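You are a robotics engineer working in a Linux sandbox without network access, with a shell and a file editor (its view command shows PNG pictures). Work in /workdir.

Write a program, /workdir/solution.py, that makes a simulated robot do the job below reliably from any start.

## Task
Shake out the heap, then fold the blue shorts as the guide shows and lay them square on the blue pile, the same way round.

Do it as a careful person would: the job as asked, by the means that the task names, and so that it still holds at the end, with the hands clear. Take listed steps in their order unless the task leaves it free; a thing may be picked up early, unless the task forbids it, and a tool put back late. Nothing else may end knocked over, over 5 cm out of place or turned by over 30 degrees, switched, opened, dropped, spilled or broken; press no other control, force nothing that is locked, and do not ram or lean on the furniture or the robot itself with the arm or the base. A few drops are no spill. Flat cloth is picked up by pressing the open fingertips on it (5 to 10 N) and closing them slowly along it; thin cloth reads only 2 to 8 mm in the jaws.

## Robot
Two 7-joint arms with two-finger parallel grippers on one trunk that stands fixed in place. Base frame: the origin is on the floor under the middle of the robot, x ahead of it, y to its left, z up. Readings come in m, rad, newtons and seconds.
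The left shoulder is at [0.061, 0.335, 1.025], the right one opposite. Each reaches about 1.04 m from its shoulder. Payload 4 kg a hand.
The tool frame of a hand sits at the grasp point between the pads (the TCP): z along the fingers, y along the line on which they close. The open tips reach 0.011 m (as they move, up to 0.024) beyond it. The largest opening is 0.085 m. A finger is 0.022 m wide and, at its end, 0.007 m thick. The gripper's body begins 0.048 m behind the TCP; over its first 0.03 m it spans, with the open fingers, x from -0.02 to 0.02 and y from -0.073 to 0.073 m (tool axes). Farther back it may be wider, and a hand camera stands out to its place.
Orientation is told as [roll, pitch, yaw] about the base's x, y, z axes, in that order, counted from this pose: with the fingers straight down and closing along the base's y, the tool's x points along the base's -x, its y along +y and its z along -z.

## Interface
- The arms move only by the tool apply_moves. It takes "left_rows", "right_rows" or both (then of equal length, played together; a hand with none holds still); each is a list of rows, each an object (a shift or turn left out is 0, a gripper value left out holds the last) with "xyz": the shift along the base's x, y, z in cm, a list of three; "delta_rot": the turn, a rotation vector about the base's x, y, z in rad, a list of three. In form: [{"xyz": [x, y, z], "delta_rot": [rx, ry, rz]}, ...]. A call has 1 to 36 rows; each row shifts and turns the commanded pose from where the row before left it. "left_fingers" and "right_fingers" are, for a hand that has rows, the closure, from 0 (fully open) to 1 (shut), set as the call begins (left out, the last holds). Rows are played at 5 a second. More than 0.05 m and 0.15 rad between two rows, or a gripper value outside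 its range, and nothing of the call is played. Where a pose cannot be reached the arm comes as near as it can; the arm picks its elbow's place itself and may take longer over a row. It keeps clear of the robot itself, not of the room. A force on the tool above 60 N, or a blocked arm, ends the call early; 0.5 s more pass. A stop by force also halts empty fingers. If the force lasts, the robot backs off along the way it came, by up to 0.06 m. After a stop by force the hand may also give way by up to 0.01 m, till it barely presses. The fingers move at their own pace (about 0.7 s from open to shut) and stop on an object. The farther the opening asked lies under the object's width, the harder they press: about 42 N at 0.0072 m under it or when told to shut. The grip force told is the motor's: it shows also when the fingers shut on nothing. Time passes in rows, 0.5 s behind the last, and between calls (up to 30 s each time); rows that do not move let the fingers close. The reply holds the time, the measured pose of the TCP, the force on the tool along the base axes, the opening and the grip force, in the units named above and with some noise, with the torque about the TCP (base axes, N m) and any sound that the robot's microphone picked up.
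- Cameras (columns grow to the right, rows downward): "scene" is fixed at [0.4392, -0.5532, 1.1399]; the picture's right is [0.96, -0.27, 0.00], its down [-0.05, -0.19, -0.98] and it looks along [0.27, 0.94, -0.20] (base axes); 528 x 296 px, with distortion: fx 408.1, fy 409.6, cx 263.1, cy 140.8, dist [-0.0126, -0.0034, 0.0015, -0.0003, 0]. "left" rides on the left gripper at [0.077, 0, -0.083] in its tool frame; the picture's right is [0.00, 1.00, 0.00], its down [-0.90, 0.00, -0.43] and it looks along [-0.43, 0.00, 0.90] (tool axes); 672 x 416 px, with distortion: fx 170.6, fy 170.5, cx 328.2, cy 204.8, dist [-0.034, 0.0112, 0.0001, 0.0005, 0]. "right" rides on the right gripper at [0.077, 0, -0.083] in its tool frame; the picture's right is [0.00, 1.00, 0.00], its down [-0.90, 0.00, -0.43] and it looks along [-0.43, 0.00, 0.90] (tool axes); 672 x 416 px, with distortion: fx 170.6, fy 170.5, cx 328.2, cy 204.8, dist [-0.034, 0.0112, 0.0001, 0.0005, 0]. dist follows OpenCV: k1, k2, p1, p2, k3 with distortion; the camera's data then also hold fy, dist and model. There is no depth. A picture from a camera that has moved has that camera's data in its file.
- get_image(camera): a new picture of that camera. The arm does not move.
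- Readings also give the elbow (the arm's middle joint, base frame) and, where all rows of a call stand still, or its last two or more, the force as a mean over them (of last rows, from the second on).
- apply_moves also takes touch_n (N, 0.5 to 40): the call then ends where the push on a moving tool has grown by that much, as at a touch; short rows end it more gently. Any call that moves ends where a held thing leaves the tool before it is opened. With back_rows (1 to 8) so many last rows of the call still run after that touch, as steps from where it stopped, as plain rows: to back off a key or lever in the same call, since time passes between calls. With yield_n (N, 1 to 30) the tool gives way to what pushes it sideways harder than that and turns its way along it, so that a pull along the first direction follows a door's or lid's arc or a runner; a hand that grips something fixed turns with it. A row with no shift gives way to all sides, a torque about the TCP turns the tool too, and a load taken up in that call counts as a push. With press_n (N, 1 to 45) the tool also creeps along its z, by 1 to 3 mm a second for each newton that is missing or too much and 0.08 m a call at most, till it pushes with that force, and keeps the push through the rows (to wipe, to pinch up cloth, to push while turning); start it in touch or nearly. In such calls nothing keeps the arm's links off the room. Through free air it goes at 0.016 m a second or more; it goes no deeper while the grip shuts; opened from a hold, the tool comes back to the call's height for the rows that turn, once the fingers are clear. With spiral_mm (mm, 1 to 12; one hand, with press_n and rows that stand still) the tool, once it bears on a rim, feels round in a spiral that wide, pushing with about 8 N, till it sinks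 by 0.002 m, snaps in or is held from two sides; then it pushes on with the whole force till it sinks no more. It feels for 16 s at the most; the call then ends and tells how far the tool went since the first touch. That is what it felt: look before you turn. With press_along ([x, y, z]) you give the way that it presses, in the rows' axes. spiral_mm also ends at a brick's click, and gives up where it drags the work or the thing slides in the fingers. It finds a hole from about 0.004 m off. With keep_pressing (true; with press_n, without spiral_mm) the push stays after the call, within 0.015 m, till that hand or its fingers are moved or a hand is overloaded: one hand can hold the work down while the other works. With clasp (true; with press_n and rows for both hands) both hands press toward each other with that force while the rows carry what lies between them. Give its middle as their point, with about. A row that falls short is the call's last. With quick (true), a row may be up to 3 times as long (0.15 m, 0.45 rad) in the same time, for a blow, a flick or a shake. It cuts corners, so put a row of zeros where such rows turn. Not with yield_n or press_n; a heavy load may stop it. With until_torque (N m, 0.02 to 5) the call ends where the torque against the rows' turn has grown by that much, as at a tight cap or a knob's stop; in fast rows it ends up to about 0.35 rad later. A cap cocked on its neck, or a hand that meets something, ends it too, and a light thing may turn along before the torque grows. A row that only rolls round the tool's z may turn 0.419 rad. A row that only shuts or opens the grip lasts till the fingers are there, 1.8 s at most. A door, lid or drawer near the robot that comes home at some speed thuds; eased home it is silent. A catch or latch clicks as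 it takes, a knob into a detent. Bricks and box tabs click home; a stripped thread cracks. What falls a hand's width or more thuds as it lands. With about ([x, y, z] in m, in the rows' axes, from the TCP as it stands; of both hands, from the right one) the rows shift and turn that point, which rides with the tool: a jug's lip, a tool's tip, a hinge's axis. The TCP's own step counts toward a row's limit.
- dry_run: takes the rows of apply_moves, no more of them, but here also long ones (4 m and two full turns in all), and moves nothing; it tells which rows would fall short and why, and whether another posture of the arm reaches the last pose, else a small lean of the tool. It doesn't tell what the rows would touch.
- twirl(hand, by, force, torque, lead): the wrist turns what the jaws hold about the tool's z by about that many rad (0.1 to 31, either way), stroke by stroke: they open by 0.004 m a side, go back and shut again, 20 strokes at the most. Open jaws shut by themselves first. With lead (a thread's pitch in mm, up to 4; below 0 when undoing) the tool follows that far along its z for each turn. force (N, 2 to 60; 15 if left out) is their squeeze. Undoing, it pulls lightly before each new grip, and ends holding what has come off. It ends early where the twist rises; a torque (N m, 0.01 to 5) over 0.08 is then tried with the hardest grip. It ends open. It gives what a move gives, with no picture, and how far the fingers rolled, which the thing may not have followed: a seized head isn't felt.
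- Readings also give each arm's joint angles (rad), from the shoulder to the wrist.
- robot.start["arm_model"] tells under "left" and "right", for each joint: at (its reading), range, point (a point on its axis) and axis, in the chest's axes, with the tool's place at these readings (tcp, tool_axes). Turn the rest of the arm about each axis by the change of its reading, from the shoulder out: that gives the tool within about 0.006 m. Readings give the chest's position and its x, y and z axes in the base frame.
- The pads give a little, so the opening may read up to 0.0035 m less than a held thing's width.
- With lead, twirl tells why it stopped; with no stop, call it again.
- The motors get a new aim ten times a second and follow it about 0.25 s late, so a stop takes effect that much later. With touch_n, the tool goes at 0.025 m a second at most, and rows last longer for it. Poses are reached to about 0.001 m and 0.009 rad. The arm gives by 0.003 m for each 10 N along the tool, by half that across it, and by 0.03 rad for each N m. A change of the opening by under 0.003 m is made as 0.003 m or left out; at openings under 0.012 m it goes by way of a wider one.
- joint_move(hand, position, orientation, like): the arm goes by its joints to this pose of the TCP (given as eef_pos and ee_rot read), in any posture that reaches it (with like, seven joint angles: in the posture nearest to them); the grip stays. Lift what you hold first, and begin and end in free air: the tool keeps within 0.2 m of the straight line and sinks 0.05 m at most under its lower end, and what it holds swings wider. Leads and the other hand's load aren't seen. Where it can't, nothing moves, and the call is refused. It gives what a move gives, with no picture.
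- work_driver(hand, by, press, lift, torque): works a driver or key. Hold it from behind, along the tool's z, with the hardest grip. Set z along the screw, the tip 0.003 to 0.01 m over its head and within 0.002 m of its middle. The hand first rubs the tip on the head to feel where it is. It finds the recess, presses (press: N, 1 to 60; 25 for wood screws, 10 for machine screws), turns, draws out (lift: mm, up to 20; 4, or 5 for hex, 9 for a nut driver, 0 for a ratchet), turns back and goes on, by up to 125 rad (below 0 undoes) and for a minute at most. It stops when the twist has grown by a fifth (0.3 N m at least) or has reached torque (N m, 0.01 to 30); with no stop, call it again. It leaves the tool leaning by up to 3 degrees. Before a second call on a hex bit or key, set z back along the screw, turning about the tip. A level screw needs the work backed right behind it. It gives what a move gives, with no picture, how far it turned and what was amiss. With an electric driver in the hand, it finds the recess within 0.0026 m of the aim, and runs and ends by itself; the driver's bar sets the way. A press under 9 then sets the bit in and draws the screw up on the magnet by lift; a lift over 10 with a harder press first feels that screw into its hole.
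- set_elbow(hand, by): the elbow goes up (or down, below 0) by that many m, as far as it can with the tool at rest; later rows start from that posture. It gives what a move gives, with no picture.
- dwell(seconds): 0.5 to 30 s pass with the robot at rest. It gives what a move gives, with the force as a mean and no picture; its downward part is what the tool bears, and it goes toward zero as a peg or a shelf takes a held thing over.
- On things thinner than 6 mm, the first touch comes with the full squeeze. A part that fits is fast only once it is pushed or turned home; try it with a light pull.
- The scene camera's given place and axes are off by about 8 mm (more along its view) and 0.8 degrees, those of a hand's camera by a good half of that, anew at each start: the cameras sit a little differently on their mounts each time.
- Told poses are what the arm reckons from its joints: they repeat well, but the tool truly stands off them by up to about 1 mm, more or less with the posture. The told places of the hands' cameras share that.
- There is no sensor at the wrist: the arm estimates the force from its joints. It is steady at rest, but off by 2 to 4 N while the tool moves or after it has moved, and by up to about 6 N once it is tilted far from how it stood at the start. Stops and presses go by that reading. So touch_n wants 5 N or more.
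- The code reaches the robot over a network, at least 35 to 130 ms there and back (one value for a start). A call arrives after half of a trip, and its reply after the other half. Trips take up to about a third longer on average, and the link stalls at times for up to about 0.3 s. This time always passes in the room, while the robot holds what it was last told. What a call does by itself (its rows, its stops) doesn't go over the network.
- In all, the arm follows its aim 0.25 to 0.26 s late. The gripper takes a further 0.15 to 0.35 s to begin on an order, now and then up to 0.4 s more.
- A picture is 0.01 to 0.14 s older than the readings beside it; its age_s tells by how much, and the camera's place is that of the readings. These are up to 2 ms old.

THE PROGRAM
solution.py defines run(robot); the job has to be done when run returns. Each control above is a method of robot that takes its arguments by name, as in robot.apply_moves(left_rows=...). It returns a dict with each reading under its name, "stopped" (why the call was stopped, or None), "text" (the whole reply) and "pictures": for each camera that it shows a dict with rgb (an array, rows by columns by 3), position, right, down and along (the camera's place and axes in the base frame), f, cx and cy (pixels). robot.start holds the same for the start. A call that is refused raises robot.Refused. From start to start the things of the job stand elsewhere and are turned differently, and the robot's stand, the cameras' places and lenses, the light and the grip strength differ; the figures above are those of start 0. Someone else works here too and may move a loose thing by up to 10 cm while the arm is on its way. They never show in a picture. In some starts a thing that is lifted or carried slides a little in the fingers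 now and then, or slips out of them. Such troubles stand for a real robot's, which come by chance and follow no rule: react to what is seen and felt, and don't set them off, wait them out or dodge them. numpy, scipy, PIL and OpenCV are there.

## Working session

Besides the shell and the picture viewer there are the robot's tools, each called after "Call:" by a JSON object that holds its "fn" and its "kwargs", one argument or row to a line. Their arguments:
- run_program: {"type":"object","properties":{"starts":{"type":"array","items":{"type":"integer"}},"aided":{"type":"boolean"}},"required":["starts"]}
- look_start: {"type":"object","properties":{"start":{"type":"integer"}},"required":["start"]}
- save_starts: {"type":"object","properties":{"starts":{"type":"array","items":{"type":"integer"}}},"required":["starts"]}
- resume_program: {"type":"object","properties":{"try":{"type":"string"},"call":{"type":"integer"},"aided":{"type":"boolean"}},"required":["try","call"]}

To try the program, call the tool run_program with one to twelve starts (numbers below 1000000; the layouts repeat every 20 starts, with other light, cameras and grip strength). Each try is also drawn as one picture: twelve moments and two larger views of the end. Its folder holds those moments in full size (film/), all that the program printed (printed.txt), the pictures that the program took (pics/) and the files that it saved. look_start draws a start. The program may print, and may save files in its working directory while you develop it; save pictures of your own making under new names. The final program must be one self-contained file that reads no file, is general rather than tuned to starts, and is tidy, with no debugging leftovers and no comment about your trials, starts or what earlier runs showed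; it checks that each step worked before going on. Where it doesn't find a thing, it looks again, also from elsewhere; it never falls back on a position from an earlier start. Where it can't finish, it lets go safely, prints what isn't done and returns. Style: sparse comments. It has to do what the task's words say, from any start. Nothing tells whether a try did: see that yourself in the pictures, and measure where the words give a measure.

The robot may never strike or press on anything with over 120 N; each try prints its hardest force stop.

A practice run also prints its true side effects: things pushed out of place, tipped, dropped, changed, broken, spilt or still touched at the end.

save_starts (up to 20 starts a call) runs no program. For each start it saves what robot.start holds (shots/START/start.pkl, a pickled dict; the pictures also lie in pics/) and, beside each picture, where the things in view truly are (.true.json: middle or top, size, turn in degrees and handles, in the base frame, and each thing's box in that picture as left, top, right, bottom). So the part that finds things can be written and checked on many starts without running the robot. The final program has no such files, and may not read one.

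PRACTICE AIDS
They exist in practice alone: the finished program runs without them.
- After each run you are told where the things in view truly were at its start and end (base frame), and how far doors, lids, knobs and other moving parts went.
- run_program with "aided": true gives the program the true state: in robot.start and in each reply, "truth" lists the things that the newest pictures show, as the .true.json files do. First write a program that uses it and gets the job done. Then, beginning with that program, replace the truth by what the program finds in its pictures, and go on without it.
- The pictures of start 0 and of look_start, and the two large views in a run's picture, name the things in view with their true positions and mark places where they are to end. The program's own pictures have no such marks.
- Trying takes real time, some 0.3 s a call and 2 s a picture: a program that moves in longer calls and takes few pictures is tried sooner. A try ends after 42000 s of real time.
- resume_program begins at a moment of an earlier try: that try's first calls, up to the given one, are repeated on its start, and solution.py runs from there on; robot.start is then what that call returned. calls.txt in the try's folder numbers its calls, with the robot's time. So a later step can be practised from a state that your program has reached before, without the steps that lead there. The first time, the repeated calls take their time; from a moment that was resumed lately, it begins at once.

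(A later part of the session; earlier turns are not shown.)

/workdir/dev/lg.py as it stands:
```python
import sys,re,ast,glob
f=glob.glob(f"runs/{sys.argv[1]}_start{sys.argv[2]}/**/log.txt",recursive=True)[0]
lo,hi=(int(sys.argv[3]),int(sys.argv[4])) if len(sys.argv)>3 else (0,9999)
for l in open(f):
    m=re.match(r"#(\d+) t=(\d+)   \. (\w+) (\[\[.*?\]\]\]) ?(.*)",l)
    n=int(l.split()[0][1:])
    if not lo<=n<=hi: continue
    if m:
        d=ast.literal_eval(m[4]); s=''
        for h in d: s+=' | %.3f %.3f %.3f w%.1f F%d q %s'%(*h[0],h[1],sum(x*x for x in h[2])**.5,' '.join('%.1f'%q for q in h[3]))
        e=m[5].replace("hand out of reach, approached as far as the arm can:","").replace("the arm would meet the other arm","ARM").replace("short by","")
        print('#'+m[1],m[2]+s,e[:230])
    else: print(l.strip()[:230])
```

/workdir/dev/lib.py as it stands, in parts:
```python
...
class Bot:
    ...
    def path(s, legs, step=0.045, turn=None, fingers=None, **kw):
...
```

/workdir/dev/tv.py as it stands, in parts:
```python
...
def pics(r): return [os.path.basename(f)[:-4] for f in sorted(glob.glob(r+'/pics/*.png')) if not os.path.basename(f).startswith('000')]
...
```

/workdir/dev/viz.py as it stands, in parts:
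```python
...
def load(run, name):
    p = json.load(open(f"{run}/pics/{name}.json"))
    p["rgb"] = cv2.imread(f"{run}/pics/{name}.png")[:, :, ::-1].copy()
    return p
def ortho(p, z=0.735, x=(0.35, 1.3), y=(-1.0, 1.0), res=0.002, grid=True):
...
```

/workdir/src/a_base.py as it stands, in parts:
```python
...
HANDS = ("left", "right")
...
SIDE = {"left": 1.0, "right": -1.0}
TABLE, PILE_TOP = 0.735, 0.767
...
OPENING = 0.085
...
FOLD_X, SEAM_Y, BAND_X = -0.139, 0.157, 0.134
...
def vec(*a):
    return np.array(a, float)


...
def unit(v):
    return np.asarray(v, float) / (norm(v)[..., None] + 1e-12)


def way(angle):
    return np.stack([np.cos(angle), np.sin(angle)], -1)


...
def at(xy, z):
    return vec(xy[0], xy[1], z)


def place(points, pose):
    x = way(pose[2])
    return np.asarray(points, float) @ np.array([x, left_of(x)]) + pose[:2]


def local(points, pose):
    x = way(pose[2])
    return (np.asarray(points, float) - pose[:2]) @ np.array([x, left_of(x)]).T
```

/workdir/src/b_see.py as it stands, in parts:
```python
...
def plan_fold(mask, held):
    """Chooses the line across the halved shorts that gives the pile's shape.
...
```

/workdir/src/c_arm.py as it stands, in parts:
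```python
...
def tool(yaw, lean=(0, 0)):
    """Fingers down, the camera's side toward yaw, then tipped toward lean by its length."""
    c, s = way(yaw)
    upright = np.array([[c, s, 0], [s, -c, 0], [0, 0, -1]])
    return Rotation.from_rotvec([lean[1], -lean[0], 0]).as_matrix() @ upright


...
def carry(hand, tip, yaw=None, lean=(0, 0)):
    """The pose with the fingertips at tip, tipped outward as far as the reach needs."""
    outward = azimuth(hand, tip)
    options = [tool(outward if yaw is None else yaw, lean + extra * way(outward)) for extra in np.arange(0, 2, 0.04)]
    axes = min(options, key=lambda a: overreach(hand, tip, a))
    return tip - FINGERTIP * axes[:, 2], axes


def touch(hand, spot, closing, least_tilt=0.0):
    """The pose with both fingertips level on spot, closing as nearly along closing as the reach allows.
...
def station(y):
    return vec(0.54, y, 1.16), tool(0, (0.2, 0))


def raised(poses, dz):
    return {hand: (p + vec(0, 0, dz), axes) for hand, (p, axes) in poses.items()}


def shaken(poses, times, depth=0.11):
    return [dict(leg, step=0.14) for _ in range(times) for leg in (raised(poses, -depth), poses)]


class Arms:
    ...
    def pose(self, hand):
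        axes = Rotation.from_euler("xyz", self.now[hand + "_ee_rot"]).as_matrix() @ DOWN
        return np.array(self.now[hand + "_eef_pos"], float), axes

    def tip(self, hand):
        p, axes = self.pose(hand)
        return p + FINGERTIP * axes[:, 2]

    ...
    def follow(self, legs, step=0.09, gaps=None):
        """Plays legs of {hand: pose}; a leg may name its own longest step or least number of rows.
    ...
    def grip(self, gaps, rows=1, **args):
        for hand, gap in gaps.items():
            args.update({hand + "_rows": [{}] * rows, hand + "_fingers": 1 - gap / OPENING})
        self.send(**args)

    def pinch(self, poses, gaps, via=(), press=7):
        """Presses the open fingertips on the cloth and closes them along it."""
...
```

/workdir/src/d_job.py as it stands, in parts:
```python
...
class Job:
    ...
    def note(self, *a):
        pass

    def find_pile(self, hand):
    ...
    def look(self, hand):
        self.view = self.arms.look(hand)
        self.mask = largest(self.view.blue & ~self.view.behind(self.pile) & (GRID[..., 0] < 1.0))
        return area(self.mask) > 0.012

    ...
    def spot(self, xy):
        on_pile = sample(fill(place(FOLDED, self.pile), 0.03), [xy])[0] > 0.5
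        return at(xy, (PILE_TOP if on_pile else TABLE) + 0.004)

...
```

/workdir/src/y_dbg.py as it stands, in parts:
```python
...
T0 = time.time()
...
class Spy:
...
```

View /workdir/v/b.png

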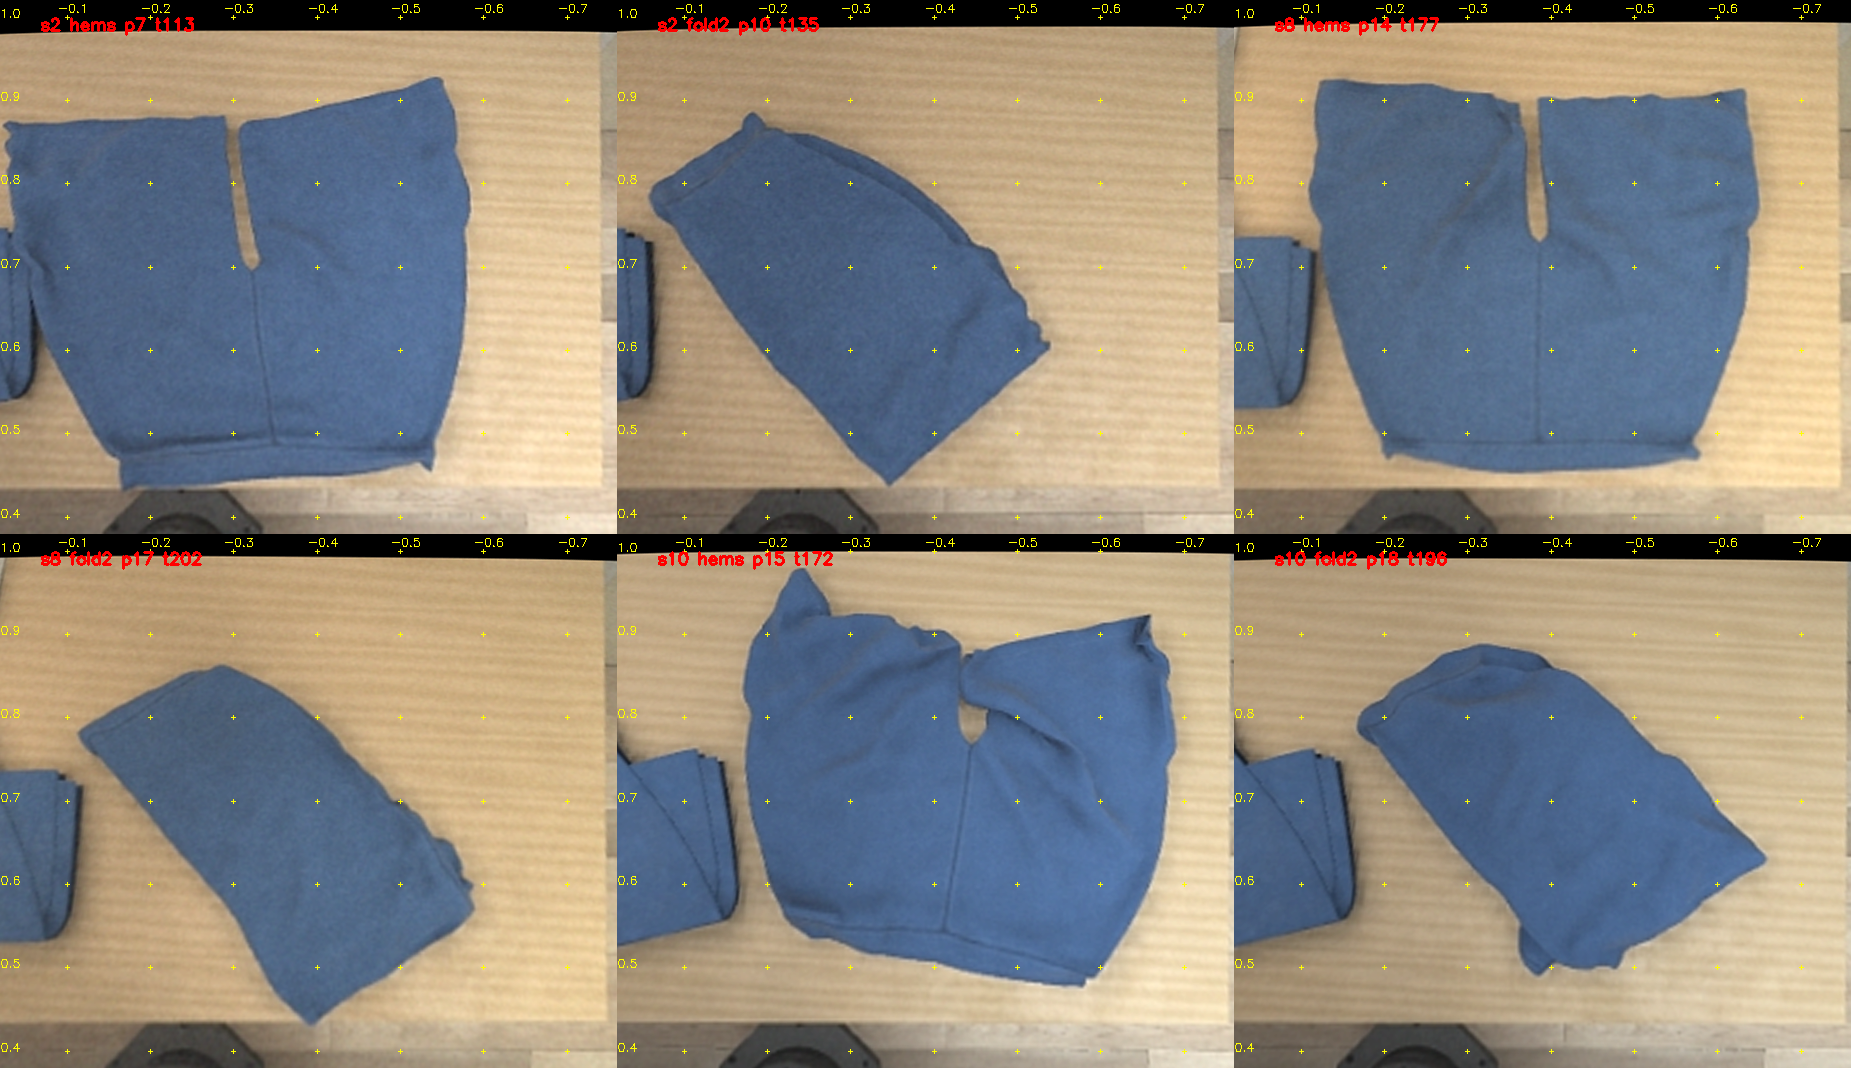

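```bash
cd /workdir && python3 dev/lg.py 011 8 66 90 | grep -v true | cut -c1-200;  python3 dev/lg.py 011 10 73 95 | grep -v true | cut -c1-200; ls runs/011_start2/film runs/011_start8/film; cat dev/mock.py | head -60
```

```text
#66 t=177 survey p14 0.207
#66 t=177 hems p14 [0.458, -0.382, -0.005] [[0.48, -0.205], [0.476, -0.571]] [[0.272, -0.002], [0.434, 0.028], [0.44, -0.005]] [[0.459, 0.255], [0.451, -0.243]]
#66 t=177 fold1 p14 {'left': [0.478, -0.382], 'right': [0.875, -0.374]} {'left': 0.045, 'right': 0.073} [[-0.843, 0.522], [0.002, 0.323]]
#67 181 | 0.474 -0.378 0.763 w45.1 F0 q 1.1 1.1 0.0 1.1 0.6 0.2 -0.8 | 0.869 -0.375 0.765 w74.0 F2 q -0.0 1.1 0.1 1.0 -0.3 0.5 0.3 
#68 182 | 0.475 -0.379 0.761 w45.5 F6 q 1.1 1.1 0.0 1.1 0.6 0.2 -0.8 | 0.868 -0.375 0.756 w74.0 F1 q -0.0 1.2 0.1 1.0 -0.3 0.5 0.3 
#69 188 | 0.478 -0.379 0.763 w4.1 F10 q 1.1 1.1 0.1 1.1 0.6 0.2 -0.8 | 0.872 -0.374 0.762 w4.1 F11 q -0.0 1.2 0.1 1.0 -0.3 0.4 0.3 
#70 191 | 0.610 -0.170 1.122 w3.7 F4 q 0.4 0.7 -0.7 0.9 0.5 1.1 0.6 | 0.771 -0.534 1.121 w4.1 F6 q -0.1 0.7 0.5 0.7 -0.4 1.3 -0.7 
#71 t=191 hang1 p15
#72 195 | 0.761 -0.126 0.787 w3.3 F1 q 0.3 1.3 -0.8 0.7 0.8 0.8 1.6 | 0.464 -0.380 0.782 w4.1 F2 q 0.6 0.7 0.6 2.3 -0.6 0.1 -1.9 
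#73 197 | 0.762 -0.126 0.787 w35.2 F1 q 0.3 1.3 -0.8 0.7 0.8 0.8 1.6 | 0.464 -0.380 0.782 w35.2 F1 q 0.6 0.7 0.6 2.3 -0.6 0.1 -1.9 
#74 198 | 0.752 -0.116 0.899 w35.2 F1 q 0.3 1.2 -0.9 0.7 0.8 0.9 1.6 | 0.458 -0.372 0.895 w35.2 F1 q 1.0 0.5 1.2 2.2 -0.4 0.5 -2.0 
#75 202 | 0.541 0.066 1.159 w84.7 F1 q 0.9 0.5 0.8 0.9 -0.3 1.6 -0.3 | 0.540 -0.420 1.159 w85.1 F1 q -0.3 0.3 -0.1 1.2 -0.0 1.5 0.2 
#76 t=202 pile p16 [0.67, 0.037, 0.016] 1.0
#77 t=202 survey p17 0.1
#77 t=202 fold2 p17 [0.783, -0.121, 3.842] [0.739, -0.325, 6.843] [[0.561, -0.304], [0.689, -0.508]] 0.031
#78 204 | 0.573 -0.322 0.765 w40.0 F1 q 1.0 1.3 0.4 0.6 -0.5 0.8 0.3 | 0.677 -0.485 0.765 w40.3 F6 q -0.2 1.1 0.1 1.1 -0.2 1.0 -0.7 
#79 205 | 0.572 -0.322 0.763 w40.3 F6 q 1.0 1.3 0.4 0.7 -0.5 0.8 0.3 | 0.677 -0.485 0.764 w40.7 F7 q -0.2 1.1 0.1 1.1 -0.2 1.0 -0.7 
#80 208 | 0.571 -0.325 0.765 w3.0 F10 q 1.0 1.3 0.4 0.7 -0.5 0.8 0.3 | 0.678 -0.486 0.764 w4.1 F10 q -0.2 1.1 0.1 1.0 -0.2 1.0 -0.7 
#81 212 | 0.760 0.136 1.107 w2.2 F2 q 0.5 0.7 0.4 0.7 -0.2 1.3 1.3 | 0.758 -0.065 1.111 w3.7 F3 q 0.5 0.7 0.3 0.7 -0.1 1.2 -1.9 
#82 t=212 hang2 p18
#83 216 | 0.536 0.126 0.802 w1.9 F2 q 1.0 0.8 0.5 2.2 -0.4 -0.4 1.3 | 0.540 -0.073 0.802 w3.7 F2 q 1.2 0.9 0.7 2.1 -0.2 -0.3 -2.2 
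#84 t=216 laid2 p19
#85 218 | 0.536 0.126 0.802 w30.0 F1 q 1.0 0.8 0.4 2.2 -0.4 -0.4 1.3 | 0.539 -0.073 0.802 w29.6 F1 q 1.2 0.9 0.7 2.1 -0.2 -0.3 -2.2 
#86 220 | 0.519 0.127 0.909 w30.0 F1 q 1.3 0.5 0.9 2.2 -0.5 -0.1 1.5 | 0.523 -0.074 0.910 w29.6 F2 q 1.4 0.6 0.9 2.1 -0.2 0.0 -2.1 
#87 223 | 0.541 0.449 1.161 w85.1 F0 q 0.4 0.5 1.3 1.2 -0.6 1.6 0.7 | 0.540 0.037 1.159 w85.1 F2 q 0.7 0.7 0.1 0.6 0.1 1.8 -0.7 
#89 t=223 placed p21
#73 t=172 survey p15 0.192
#73 t=172 hems p15 [0.508, -0.404, -0.165] [[0.539, -0.251], [0.481, -0.574]] [[0.365, 0.029], [0.379, 0.039], [0.365, 0.029]] [[0.433, 0.243], [0.446, -0.18]]
#73 t=172 fold1 p15 {'left': [0.522, -0.405], 'right': [0.86, -0.43]} {'left': 0.045, 'right': 0.057} [[-1.563, 0.6], [-0.068, 0.311]]
#74 175 | 0.522 -0.399 0.763 w45.1 F2 q 0.7 1.5 -0.8 0.6 0.4 0.7 0.7 | 0.856 -0.429 0.762 w57.1 F4 q -0.2 1.2 -0.2 1.0 0.4 0.5 -0.1 
#75 176 | 0.523 -0.400 0.762 w45.6 F5 q 0.7 1.5 -0.8 0.6 0.4 0.7 0.7 | 0.857 -0.430 0.760 w57.1 F6 q -0.2 1.2 -0.2 1.0 0.4 0.4 -0.1 
#76 182 | 0.526 -0.400 0.762 w2.4 F10 q 0.7 1.5 -0.8 0.6 0.4 0.7 0.7 | 0.859 -0.430 0.763 w4.3 F10 q -0.2 1.2 -0.2 1.0 0.4 0.4 -0.1 
#77 185 | 0.611 -0.169 1.123 w2.4 F6 q 0.3 0.9 -0.9 0.7 0.5 1.2 1.1 | 0.746 -0.476 1.129 w4.0 F5 q -0.2 0.6 -0.0 0.8 0.1 1.3 -1.0 
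#78 t=185 hang1 p16
#79 189 | 0.762 -0.180 0.785 w2.4 F4 q 0.4 1.4 -0.8 0.7 0.8 0.7 1.6 | 0.513 -0.396 0.778 w4.0 F4 q 0.5 0.7 0.6 2.1 -0.4 0.2 -2.2 
#80 191 | 0.763 -0.179 0.784 w35.5 F2 q 0.4 1.4 -0.8 0.7 0.8 0.7 1.6 | 0.513 -0.396 0.778 w35.2 F1 q 0.5 0.7 0.6 2.1 -0.4 0.2 -2.2 
#81 192 | 0.752 -0.169 0.892 w35.5 F2 q 0.4 1.2 -0.8 0.7 0.7 0.8 1.6 | 0.507 -0.389 0.891 w35.2 F1 q 0.7 0.5 0.9 2.0 -0.2 0.5 -2.2 
#82 196 | 0.542 0.019 1.162 w85.2 F1 q 0.8 0.6 0.5 0.8 -0.2 1.7 -0.5 | 0.541 -0.419 1.159 w85.2 F1 q -0.6 0.3 -0.6 1.2 0.2 1.5 0.0 
#83 t=196 pile p17 [0.666, -0.01, 0.229] 1.0
#84 t=196 survey p18 0.104
#84 t=196 fold2 p18 [0.786, -0.176, 3.842] [0.781, -0.368, 6.883] [[0.592, -0.337], [0.744, -0.559]] 0.026
#85 199 | 0.602 -0.353 0.764 w40.4 F3 q 0.9 1.3 0.1 0.7 -0.2 0.6 0.2 | 0.730 -0.538 0.762 w40.8 F4 q -0.4 1.3 -0.2 0.6 0.2 1.3 -0.8 
#86 200 | 0.602 -0.353 0.763 w40.4 F5 q 0.9 1.3 0.1 0.7 -0.2 0.6 0.2 | 0.730 -0.538 0.761 w40.8 F7 q -0.4 1.3 -0.2 0.6 0.2 1.3 -0.8 
#87 206 | 0.603 -0.355 0.763 w4.0 F10 q 0.9 1.3 0.1 0.7 -0.2 0.6 0.2 | 0.731 -0.539 0.764 w7.6 F10 q -0.4 1.3 -0.2 0.6 0.2 1.3 -0.8 
#88 210 | 0.729 0.124 1.105 w2.4 F4 q 0.4 0.7 0.2 0.7 0.0 1.4 1.0 | 0.777 -0.096 1.108 w6.5 F4 q 0.3 0.8 -0.2 0.7 0.2 1.2 -1.7 
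#89 t=210 hang2 p19
#90 214 | 0.512 0.066 0.804 w2.4 F6 q 1.5 1.0 0.9 2.1 0.2 0.0 0.1 | 0.564 -0.153 0.805 w6.0 F6 q 0.7 0.7 0.4 2.3 0.1 -0.6 -2.0 
#91 t=214 laid2 p20
#92 216 | 0.512 0.066 0.804 w30.4 F2 q 1.5 1.0 0.9 2.1 0.2 0.0 0.1 | 0.564 -0.153 0.804 w30.0 F3 q 0.7 0.7 0.4 2.3 0.1 -0.6 -2.0 
#93 218 | 0.494 0.064 0.910 w30.4 F2 q 1.6 0.7 1.0 2.0 0.3 0.3 0.2 | 0.546 -0.159 0.912 w30.0 F2 q 0.7 0.4 0.4 2.3 0.1 -0.3 -1.9 
#94 221 | 0.540 0.450 1.160 w84.8 F2 q 0.4 0.4 1.1 1.2 -0.5 1.6 0.6 | 0.540 -0.010 1.159 w85.2 F2 q 0.6 0.6 -0.1 0.7 0.2 1.7 -0.7 
runs/011_start2/film:
00_0s.png
01_17s.png
02_36s.png
03_49s.png
04_65s.png
05_83s.png
06_105s.png
07_121s.png
08_132s.png
09_148s.png
10_153s.png
11_159s.png

runs/011_start8/film:
00_0s.png
01_17s.png
02_46s.png
03_65s.png
04_81s.png
05_105s.png
06_117s.png
07_154s.png
08_174s.png
09_191s.png
10_216s.png
11_223s.png
import sys,pickle,numpy as np,os
from scipy.spatial.transform import Rotation as Rot
sys.path.insert(0,'dev'); import viz
ns={}; exec(compile(open('solution.py').read(),'solution.py','exec'),ns)
def L(run,nm):
    p=viz.load(run,nm)
    for k in ("position","right","down","along"): p[k]=np.array(p[k])
    return p
class R:
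    class Refused(Exception): pass
    def __init__(s,i):
        s.start=pickle.load(open(f'shots/{i}/start.pkl','rb')); s.r=dict(s.start); s.r['text']='clock'; s.i=i; s.k=0
        s.pics={'right':L(f'runs/008_start{i}','002_right'),'left':L(f'runs/008_start{i}','003_left')}
        s.pics['scene']=None
    def apply_moves(s,**k):
        r=dict(s.r); n=0
        for h in ('left','right'):
            rows=k.get(h+'_rows')
            if not rows: continue
            assert len(rows)<=36 and n in (0,len(rows)); n=len(rows)
            p=np.array(r[h+'_eef_pos']); A=Rot.from_euler('xyz',r[h+'_ee_rot'])
            for w in rows:
                d=np.array(w.get('xyz',[0,0,0]))/100; e=np.array(w.get('delta_rot',[0,0,0]))
                assert np.linalg.norm(d)<=0.15 and np.linalg.norm(e)<=0.45
                p=p+d; A=Rot.from_rotvec(e)*A
            r[h+'_eef_pos']=p.round(4).tolist(); r[h+'_ee_rot']=A.as_euler('xyz').tolist()
            if h+'_fingers' in k:
                assert 0<=k[h+'_fingers']<=1
                r[h+'_gripper_width']=max(0.004,0.085*(1-k[h+'_fingers']))
        r['clock']+=n*0.2+0.6; s.r=r; return r
    def joint_move(s,hand,position,orientation,like):
        s.r=dict(s.r); s.r[hand+'_eef_pos']=position; s.r[hand+'_ee_rot']=orientation; return s.r
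    def get_image(s,camera):
        if len(sys.argv)>2 and s.r['clock']>1.5:
            seq=[(0,'left','003_left'),(8,'right','012_right'),(22,'left','025_left'),(40,'right','037_right')]
            for t,c,n in seq:
                if s.r['clock']>t: s.pics[c]=L('/workdir/runs/008_start5',n if n!='012_right' else '015_right')
            if s.r['clock']>40: s.pics['left']=L('/workdir/runs/008_start5','003_left')
            if s.r['clock']>55: s.pics['right']=L('/workdir/runs/007_start2','055_right')
        return {'pictures':s.pics}
r=R(int(sys.argv[1])); os.chdir('v'); ns['run'](r); print(r.r['clock'])
```

View /workdir/runs/011_start10/film.png

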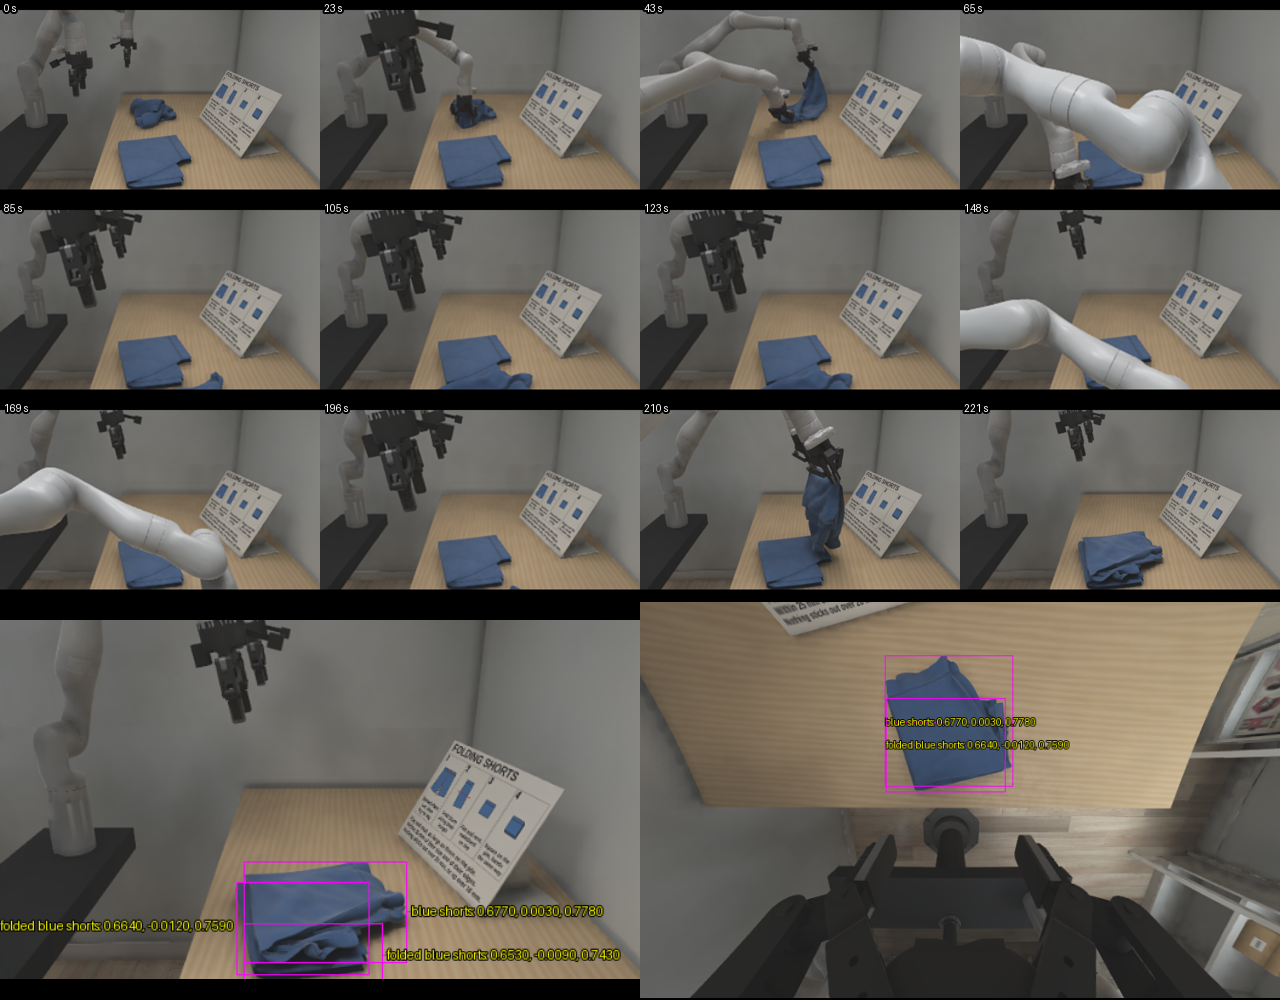

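```bash
cd /workdir && cat > src/z_pin.py <<'EOF'


def side_views(job, centre, z):
    arms = job.arms
    arms.follow([{"left": station(0.45), "right": (vec(0.45, centre[1] - 0.33, z + 0.12), tool(1.1, 0.9 * way(1.1)))}])
    arms.look("right")


def run(robot):
    spy = Spy(robot, 1e9)
    job = Job(spy)
    arms = job.arms
    try:
        job.find_pile("left")
        job.look("right")
        held = vec(0.783, -0.088, 3.842)
        folded, ends, misfit = plan_fold(job.mask, held)
        across = unit(ends[0] - ends[1])
        spots = {"left": ends[0] - 0.028 * across, "right": ends[1] + 0.032 * across}
        poses = {h: touch(h, job.spot(p), way(folded[2]))[0] for h, p in spots.items()}
        arms.pinch(poses, dict.fromkeys(HANDS, 0.075), press=10)
        w = lambda: [round(arms.now[h + "_gripper_width"] * 1e3, 1) for h in HANDS]
        print("closed", w())
        arms.follow([dict(raised({h: arms.pose(h) for h in HANDS}, 0.12), step=0.04)])
        print("lifted", w())
        arms.look("right"); arms.look("left")
    except Trouble as t:
        print("TROUBLE", t)
    print("real", int(time.time() - T0))
EOF
cat > dev/mkx.sh <<'EOF'
cat src/a_base.py src/b_see.py src/c_arm.py src/d_job.py src/y_dbg.py src/$1.py > solution.py
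python3 -c "compile(open('solution.py').read(),'s','exec')"
EOF
sh dev/mkx.sh z_pin
```

```text
(no output)
```

Call:
{"fn": "resume_program", "kwargs": {
  "try": "011_start2",
  "call": 47,
  "aided": true
}}

```text
start 2: the program ran to its end; ended at 144 s after 8 calls; force stops 0; side effects: keep shorts is still touched; picture: runs/012_start2/film.png
truly, at the start (base frame, m): blue shorts middle [0.641, 0.435, 0.767], its own corners (two of the hem, then the upper outer ends) [[0.62, 0.484, 0.736], [0.604, 0.354, 0.736], [0.617, 0.365, 0.763], [0.591, 0.42, 0.737]], the middle of its top edge [0.672, 0.358, 0.803], 21% lying open; folded blue shorts middle [0.668, 0.08, 0.759], turned -83.0 degrees; folded blue shorts middle [0.659, 0.079, 0.743], turned -84.0 degrees
truly, at the end (base frame, m): blue shorts middle [0.679, -0.307, 0.785], its own corners (two of the hem, then the upper outer ends) [[0.639, -0.435, 0.736], [0.667, -0.506, 0.755], [0.827, -0.232, 0.774], [0.817, -0.255, 0.743]], the middle of its top edge [0.746, -0.127, 0.744], 29% lying open; folded blue shorts middle [0.668, 0.08, 0.759], turned -83.0 degrees; folded blue shorts middle [0.659, 0.079, 0.743], turned -84.0 degrees
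closed [8.8, 8.1]
lifted [8.5, 8.1]
real 849
```

```bash
cd /workdir && cat > src/z_pin.py <<'EOF'


def side_views(job):
    arms = job.arms
    c = job.pile
    arms.follow([{"left": station(0.45), "right": station(c[1])}], gaps=dict.fromkeys(HANDS, OPENING))
    arms.look("right")
    job.note("placed")
    arms.follow([{"left": (vec(0.5, c[1] + 0.30, 0.85), tool(-1.0, 0.9 * way(-1.0))), "right": (vec(0.5, c[1] - 0.30, 0.85), tool(1.0, 0.9 * way(1.0)))}])
    arms.look("right"); arms.look("left")
    t = [t for t in job.arms.robot.truth if t["name"] == "blue shorts"][0]
    print("top", t["top_z"], "corners", local(np.array(t["corners"])[:, :2], c).round(3).tolist(), "own", local(np.array(t["own_corners"])[:, :2], c).round(3).tolist())


def run(robot):
    spy = Spy(robot, 1e9)
    job = self = Job(spy)
    arms = job.arms
    try:
        job.find_pile("left")
        job.look("right")
        held = vec(0.783, -0.088, 3.842)
        folded, ends, misfit = plan_fold(job.mask, held)
        across = unit(ends[0] - ends[1])
        spots = {"left": ends[0] - 0.028 * across, "right": ends[1] + 0.032 * across}
        poses = {h: touch(h, job.spot(p), way(folded[2]))[0] for h, p in spots.items()}
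        gap = 0.075
        arms.pinch(poses, dict.fromkeys(HANDS, gap), press=10)
        w = lambda: [round(arms.now[h + "_gripper_width"] * 1e3, 1) for h in HANDS]
        print("closed", w())
        aside = {h: local(p, folded)[1] + 0.004 * SIDE[h] for h, p in spots.items()}

        def pair(pose, x, z, lean, **leg):
            return {**{h: carry(h, at(place([x, aside[h]], pose), z), pose[2] - np.pi / 2, lean * way(pose[2])) for h in HANDS}, **leg}

        hang = pair(folded, FOLD_X, 1.08, 0.0)
        arms.follow([pair(folded, FOLD_X, 0.85, 0.0, step=0.04), hang, *shaken(hang, 1, 0.05), pair(self.pile, 0.1, 1.08, 0.3)], step=0.07)
        print("lifted", w())
        self.note("hang2")
        x0, x1, z0, z1 = BAND_X + 0.04, FOLD_X + gap / 2 - 0.005, PILE_TOP + 0.235, PILE_TOP + 0.018
        arms.follow([pair(self.pile, x0, z0 + 0.03, 0.3), {"rows": 2},
                     *(pair(self.pile, x0 + k * (x1 - x0), z0 + k * (z1 - z0), 0.3 + 0.8 * k) for k in (0, 0.5, 1))], step=0.035)
        self.note("laid2")
        print("laid", w(), [local(arms.tip(h)[:2], self.pile).round(3) for h in HANDS], arms.now["text"][-200:] if "reach" in arms.now["text"] else "")
        arms.holding.clear()
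        arms.grip(dict.fromkeys(HANDS, 0.028))
        back = {h: (arms.pose(h)[0] - at(0.055 * way(self.pile[2]), -0.005), arms.pose(h)[1]) for h in HANDS}
        arms.follow([dict(back, step=0.02), raised(back, 0.12)])
        side_views(job)
    except Trouble as t:
        print("TROUBLE", t)
    print("real", int(time.time() - T0))
EOF
sh dev/mkx.sh z_pin
```

```text
(no output)
```

Call:
{"fn": "resume_program", "kwargs": {
  "try": "011_start2",
  "call": 47,
  "aided": true
}}

```text
start 2: the program ran to its end; ended at 168 s after 17 calls; force stops 0; side effects: none; picture: runs/013_start2/film.png
truly, at the start (base frame, m): blue shorts middle [0.641, 0.435, 0.767], its own corners (two of the hem, then the upper outer ends) [[0.62, 0.484, 0.736], [0.604, 0.354, 0.736], [0.617, 0.365, 0.763], [0.591, 0.42, 0.737]], the middle of its top edge [0.672, 0.358, 0.803], 21% lying open; folded blue shorts middle [0.668, 0.08, 0.759], turned -83.0 degrees; folded blue shorts middle [0.659, 0.079, 0.743], turned -84.0 degrees
truly, at the end (base frame, m): blue shorts middle [0.665, 0.087, 0.777], its own corners (two of the hem, then the upper outer ends) [[0.751, -0.073, 0.776], [0.691, -0.075, 0.769], [0.819, 0.097, 0.805], [0.829, 0.069, 0.782]], the middle of its top edge [0.791, 0.232, 0.78], 32% lying open; folded blue shorts middle [0.668, 0.08, 0.759], turned -83.0 degrees; folded blue shorts middle [0.659, 0.079, 0.743], turned -84.0 degrees
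closed [9.2, 8.1]
lifted [8.5, 7.5]
laid [8.1, 7.2] [array([-0.105,  0.115]), array([-0.105, -0.11 ])] 
top 0.805 corners [[-0.126, 0.128], [-0.124, -0.146], [0.061, -0.163], [0.144, 0.146]] own [[0.061, -0.163], [0.002, -0.158], [0.149, -0.002], [0.156, -0.031]]
real 426
```

```bash
cd /workdir && ls runs/013_start2/pics/*.png && cat > dev/fin.py <<'EOF'
import sys,glob,os; sys.path.insert(0,'dev')
from viz import *
import tv
r=sys.argv[1] if '/' in sys.argv[1] else glob.glob(f'runs/{sys.argv[1]}_start*')[0]
ps=tv.pics(r); n=int(sys.argv[2]) if len(sys.argv)>2 else 6
a=[]
for nm in ps[-n:]:
    p=load(r,nm); im=p['rgb'][:,:,::-1]
    if 'scene' in nm: im=cv2.resize(im[60:,150:],(672,416),interpolation=cv2.INTER_CUBIC)
    elif p['position'][2]>1.1: im=cv2.resize(ortho(p,z=0.78,x=[0.46,0.46+0.416],y=[p['position'][1]-0.336,p['position'][1]+0.336],res=0.001),(672,416))
    else: im=cv2.resize(im[40:290,134:538],(672,416),interpolation=cv2.INTER_CUBIC)
    a.append(cv2.convertScaleAbs(np.ascontiguousarray(im),alpha=170/max(60,np.percentile(im.mean(2),75))))
while len(a)%3: a.append(a[0]*0)
cv2.imwrite('v/b.png',np.vstack([np.hstack(a[i:i+3]) for i in range(0,len(a),3)]))
EOF
python3 dev/fin.py 013
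```

```text
runs/013_start2/pics/066_left.png
runs/013_start2/pics/067_right.png
runs/013_start2/pics/074_scene.png
runs/013_start2/pics/076_scene.png
runs/013_start2/pics/081_right.png
runs/013_start2/pics/082_scene.png
runs/013_start2/pics/084_right.png
runs/013_start2/pics/085_left.png
```

View /workdir/v/b.png

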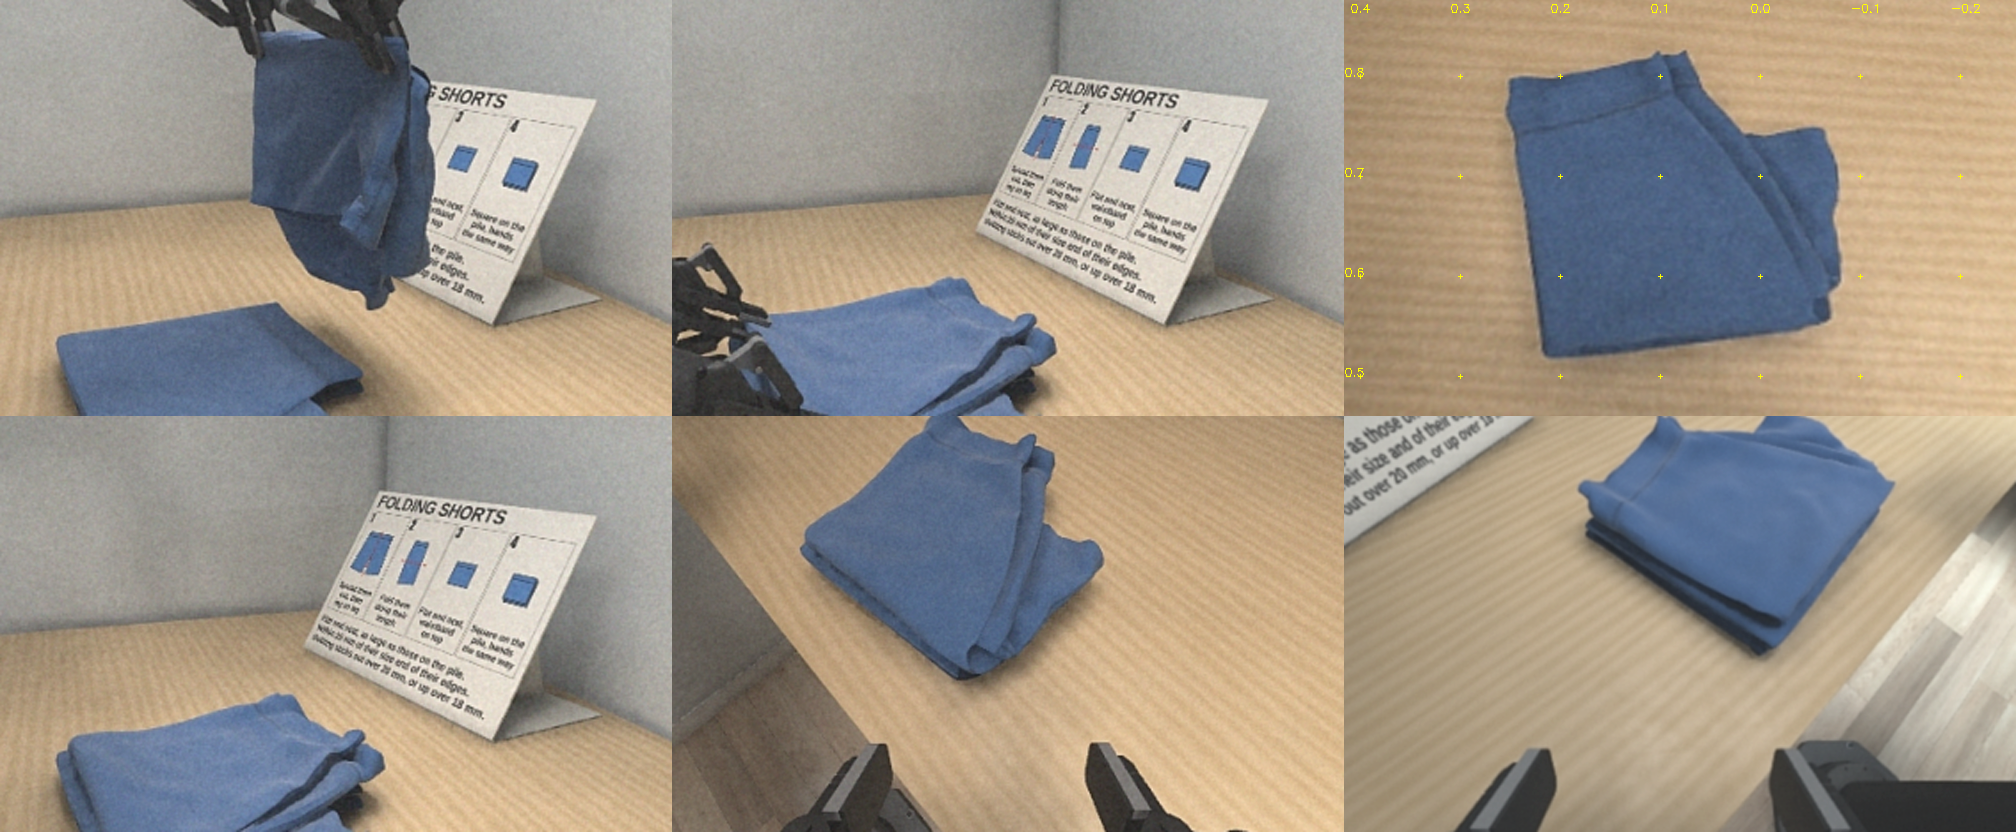

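```bash
cd /workdir && python3 - <<'EOF'
s=open('src/z_pin.py').read()
s=s.replace("FOLD_X + gap / 2 - 0.005","FOLD_X + gap / 2 - 0.014")
s=s.replace("""        side_views(job)
    except""","""        for i in range(2):
            arms.follow([{"left": station(0.45), "right": station(self.pile[1])}], gaps=dict.fromkeys(HANDS, 0.0))
            arms.look("right")
            t = [t for t in spy.truth if t["name"] == "blue shorts"][0]
            print("before pat", t["top_z"], t["own_corners"], t["neck"])
            if i: break
            pts = {"left": place([0.125, 0.15], self.pile), "right": np.array(t["own_corners"][2][:2]) - 0.005 * way(self.pile[2])}
            poses = {h: carry(h, at(p, PILE_TOP + 0.016), self.pile[2] + SIDE[h] * 0, 0.75 * way(self.pile[2] - SIDE[h] * 0.7)) for h, p in pts.items()}
            arms.follow([raised(poses, 0.07), dict(poses, step=0.02)])
            arms.grip(dict.fromkeys(HANDS, 0.0), rows=6, press_n=12, press_along=[0, 0, -1])
            print("pat z", [arms.tip(h).round(3) for h in HANDS], [arms.now[h + "_force"] for h in HANDS])
            job.note("laid2")
            arms.follow([dict(raised({h: arms.pose(h) for h in HANDS}, 0.08), step=0.03)])
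        side_views(job)
    except""")
open('src/z_pin.py','w').write(s)
EOF
sh dev/mkx.sh z_pin
```

```text
(no output)
```

Call:
{"fn": "resume_program", "kwargs": {
  "try": "011_start2",
  "call": 47,
  "aided": true
}}

```text
start 2: the program ran to its end; ended at 180 s after 25 calls; force stops 0; side effects: none; picture: runs/014_start2/film.png
truly, at the start (base frame, m): blue shorts middle [0.641, 0.435, 0.767], its own corners (two of the hem, then the upper outer ends) [[0.62, 0.484, 0.736], [0.604, 0.354, 0.736], [0.617, 0.365, 0.763], [0.591, 0.42, 0.737]], the middle of its top edge [0.672, 0.358, 0.803], 21% lying open; folded blue shorts middle [0.668, 0.08, 0.759], turned -83.0 degrees; folded blue shorts middle [0.659, 0.079, 0.743], turned -84.0 degrees
truly, at the end (base frame, m): blue shorts middle [0.655, 0.086, 0.777], its own corners (two of the hem, then the upper outer ends) [[0.739, -0.079, 0.776], [0.678, -0.073, 0.768], [0.814, 0.09, 0.788], [0.822, 0.068, 0.771]], the middle of its top edge [0.78, 0.233, 0.774], 33% lying open; folded blue shorts middle [0.668, 0.08, 0.759], turned -83.0 degrees; folded blue shorts middle [0.659, 0.079, 0.743], turned -84.0 degrees
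closed [8.1, 8.1]
lifted [7.2, 7.2]
laid [7.2, 7.2] [array([-0.115,  0.115]), array([-0.114, -0.11 ])] 
before pat 0.806 [[0.739, -0.079, 0.776], [0.678, -0.073, 0.768], [0.808, 0.096, 0.806], [0.819, 0.071, 0.783]] [0.78, 0.232, 0.781]
pat z [array([0.778, 0.245, 0.78 ]), array([0.806, 0.095, 0.78 ])] [[-3.4, 0.0, 12.7], [1.4, 1.3, 10.1]]
before pat 0.797 [[0.739, -0.079, 0.776], [0.678, -0.073, 0.768], [0.814, 0.09, 0.788], [0.822, 0.068, 0.771]] [0.78, 0.233, 0.774]
top 0.797 corners [[-0.132, 0.133], [-0.134, -0.146], [0.049, -0.167], [0.132, 0.152]] own [[0.049, -0.167], [-0.011, -0.154], [0.143, -0.008], [0.149, -0.031]]
real 382
```

```bash
cd /workdir && python3 dev/fin.py 014 9
```

```text
(no output)
```

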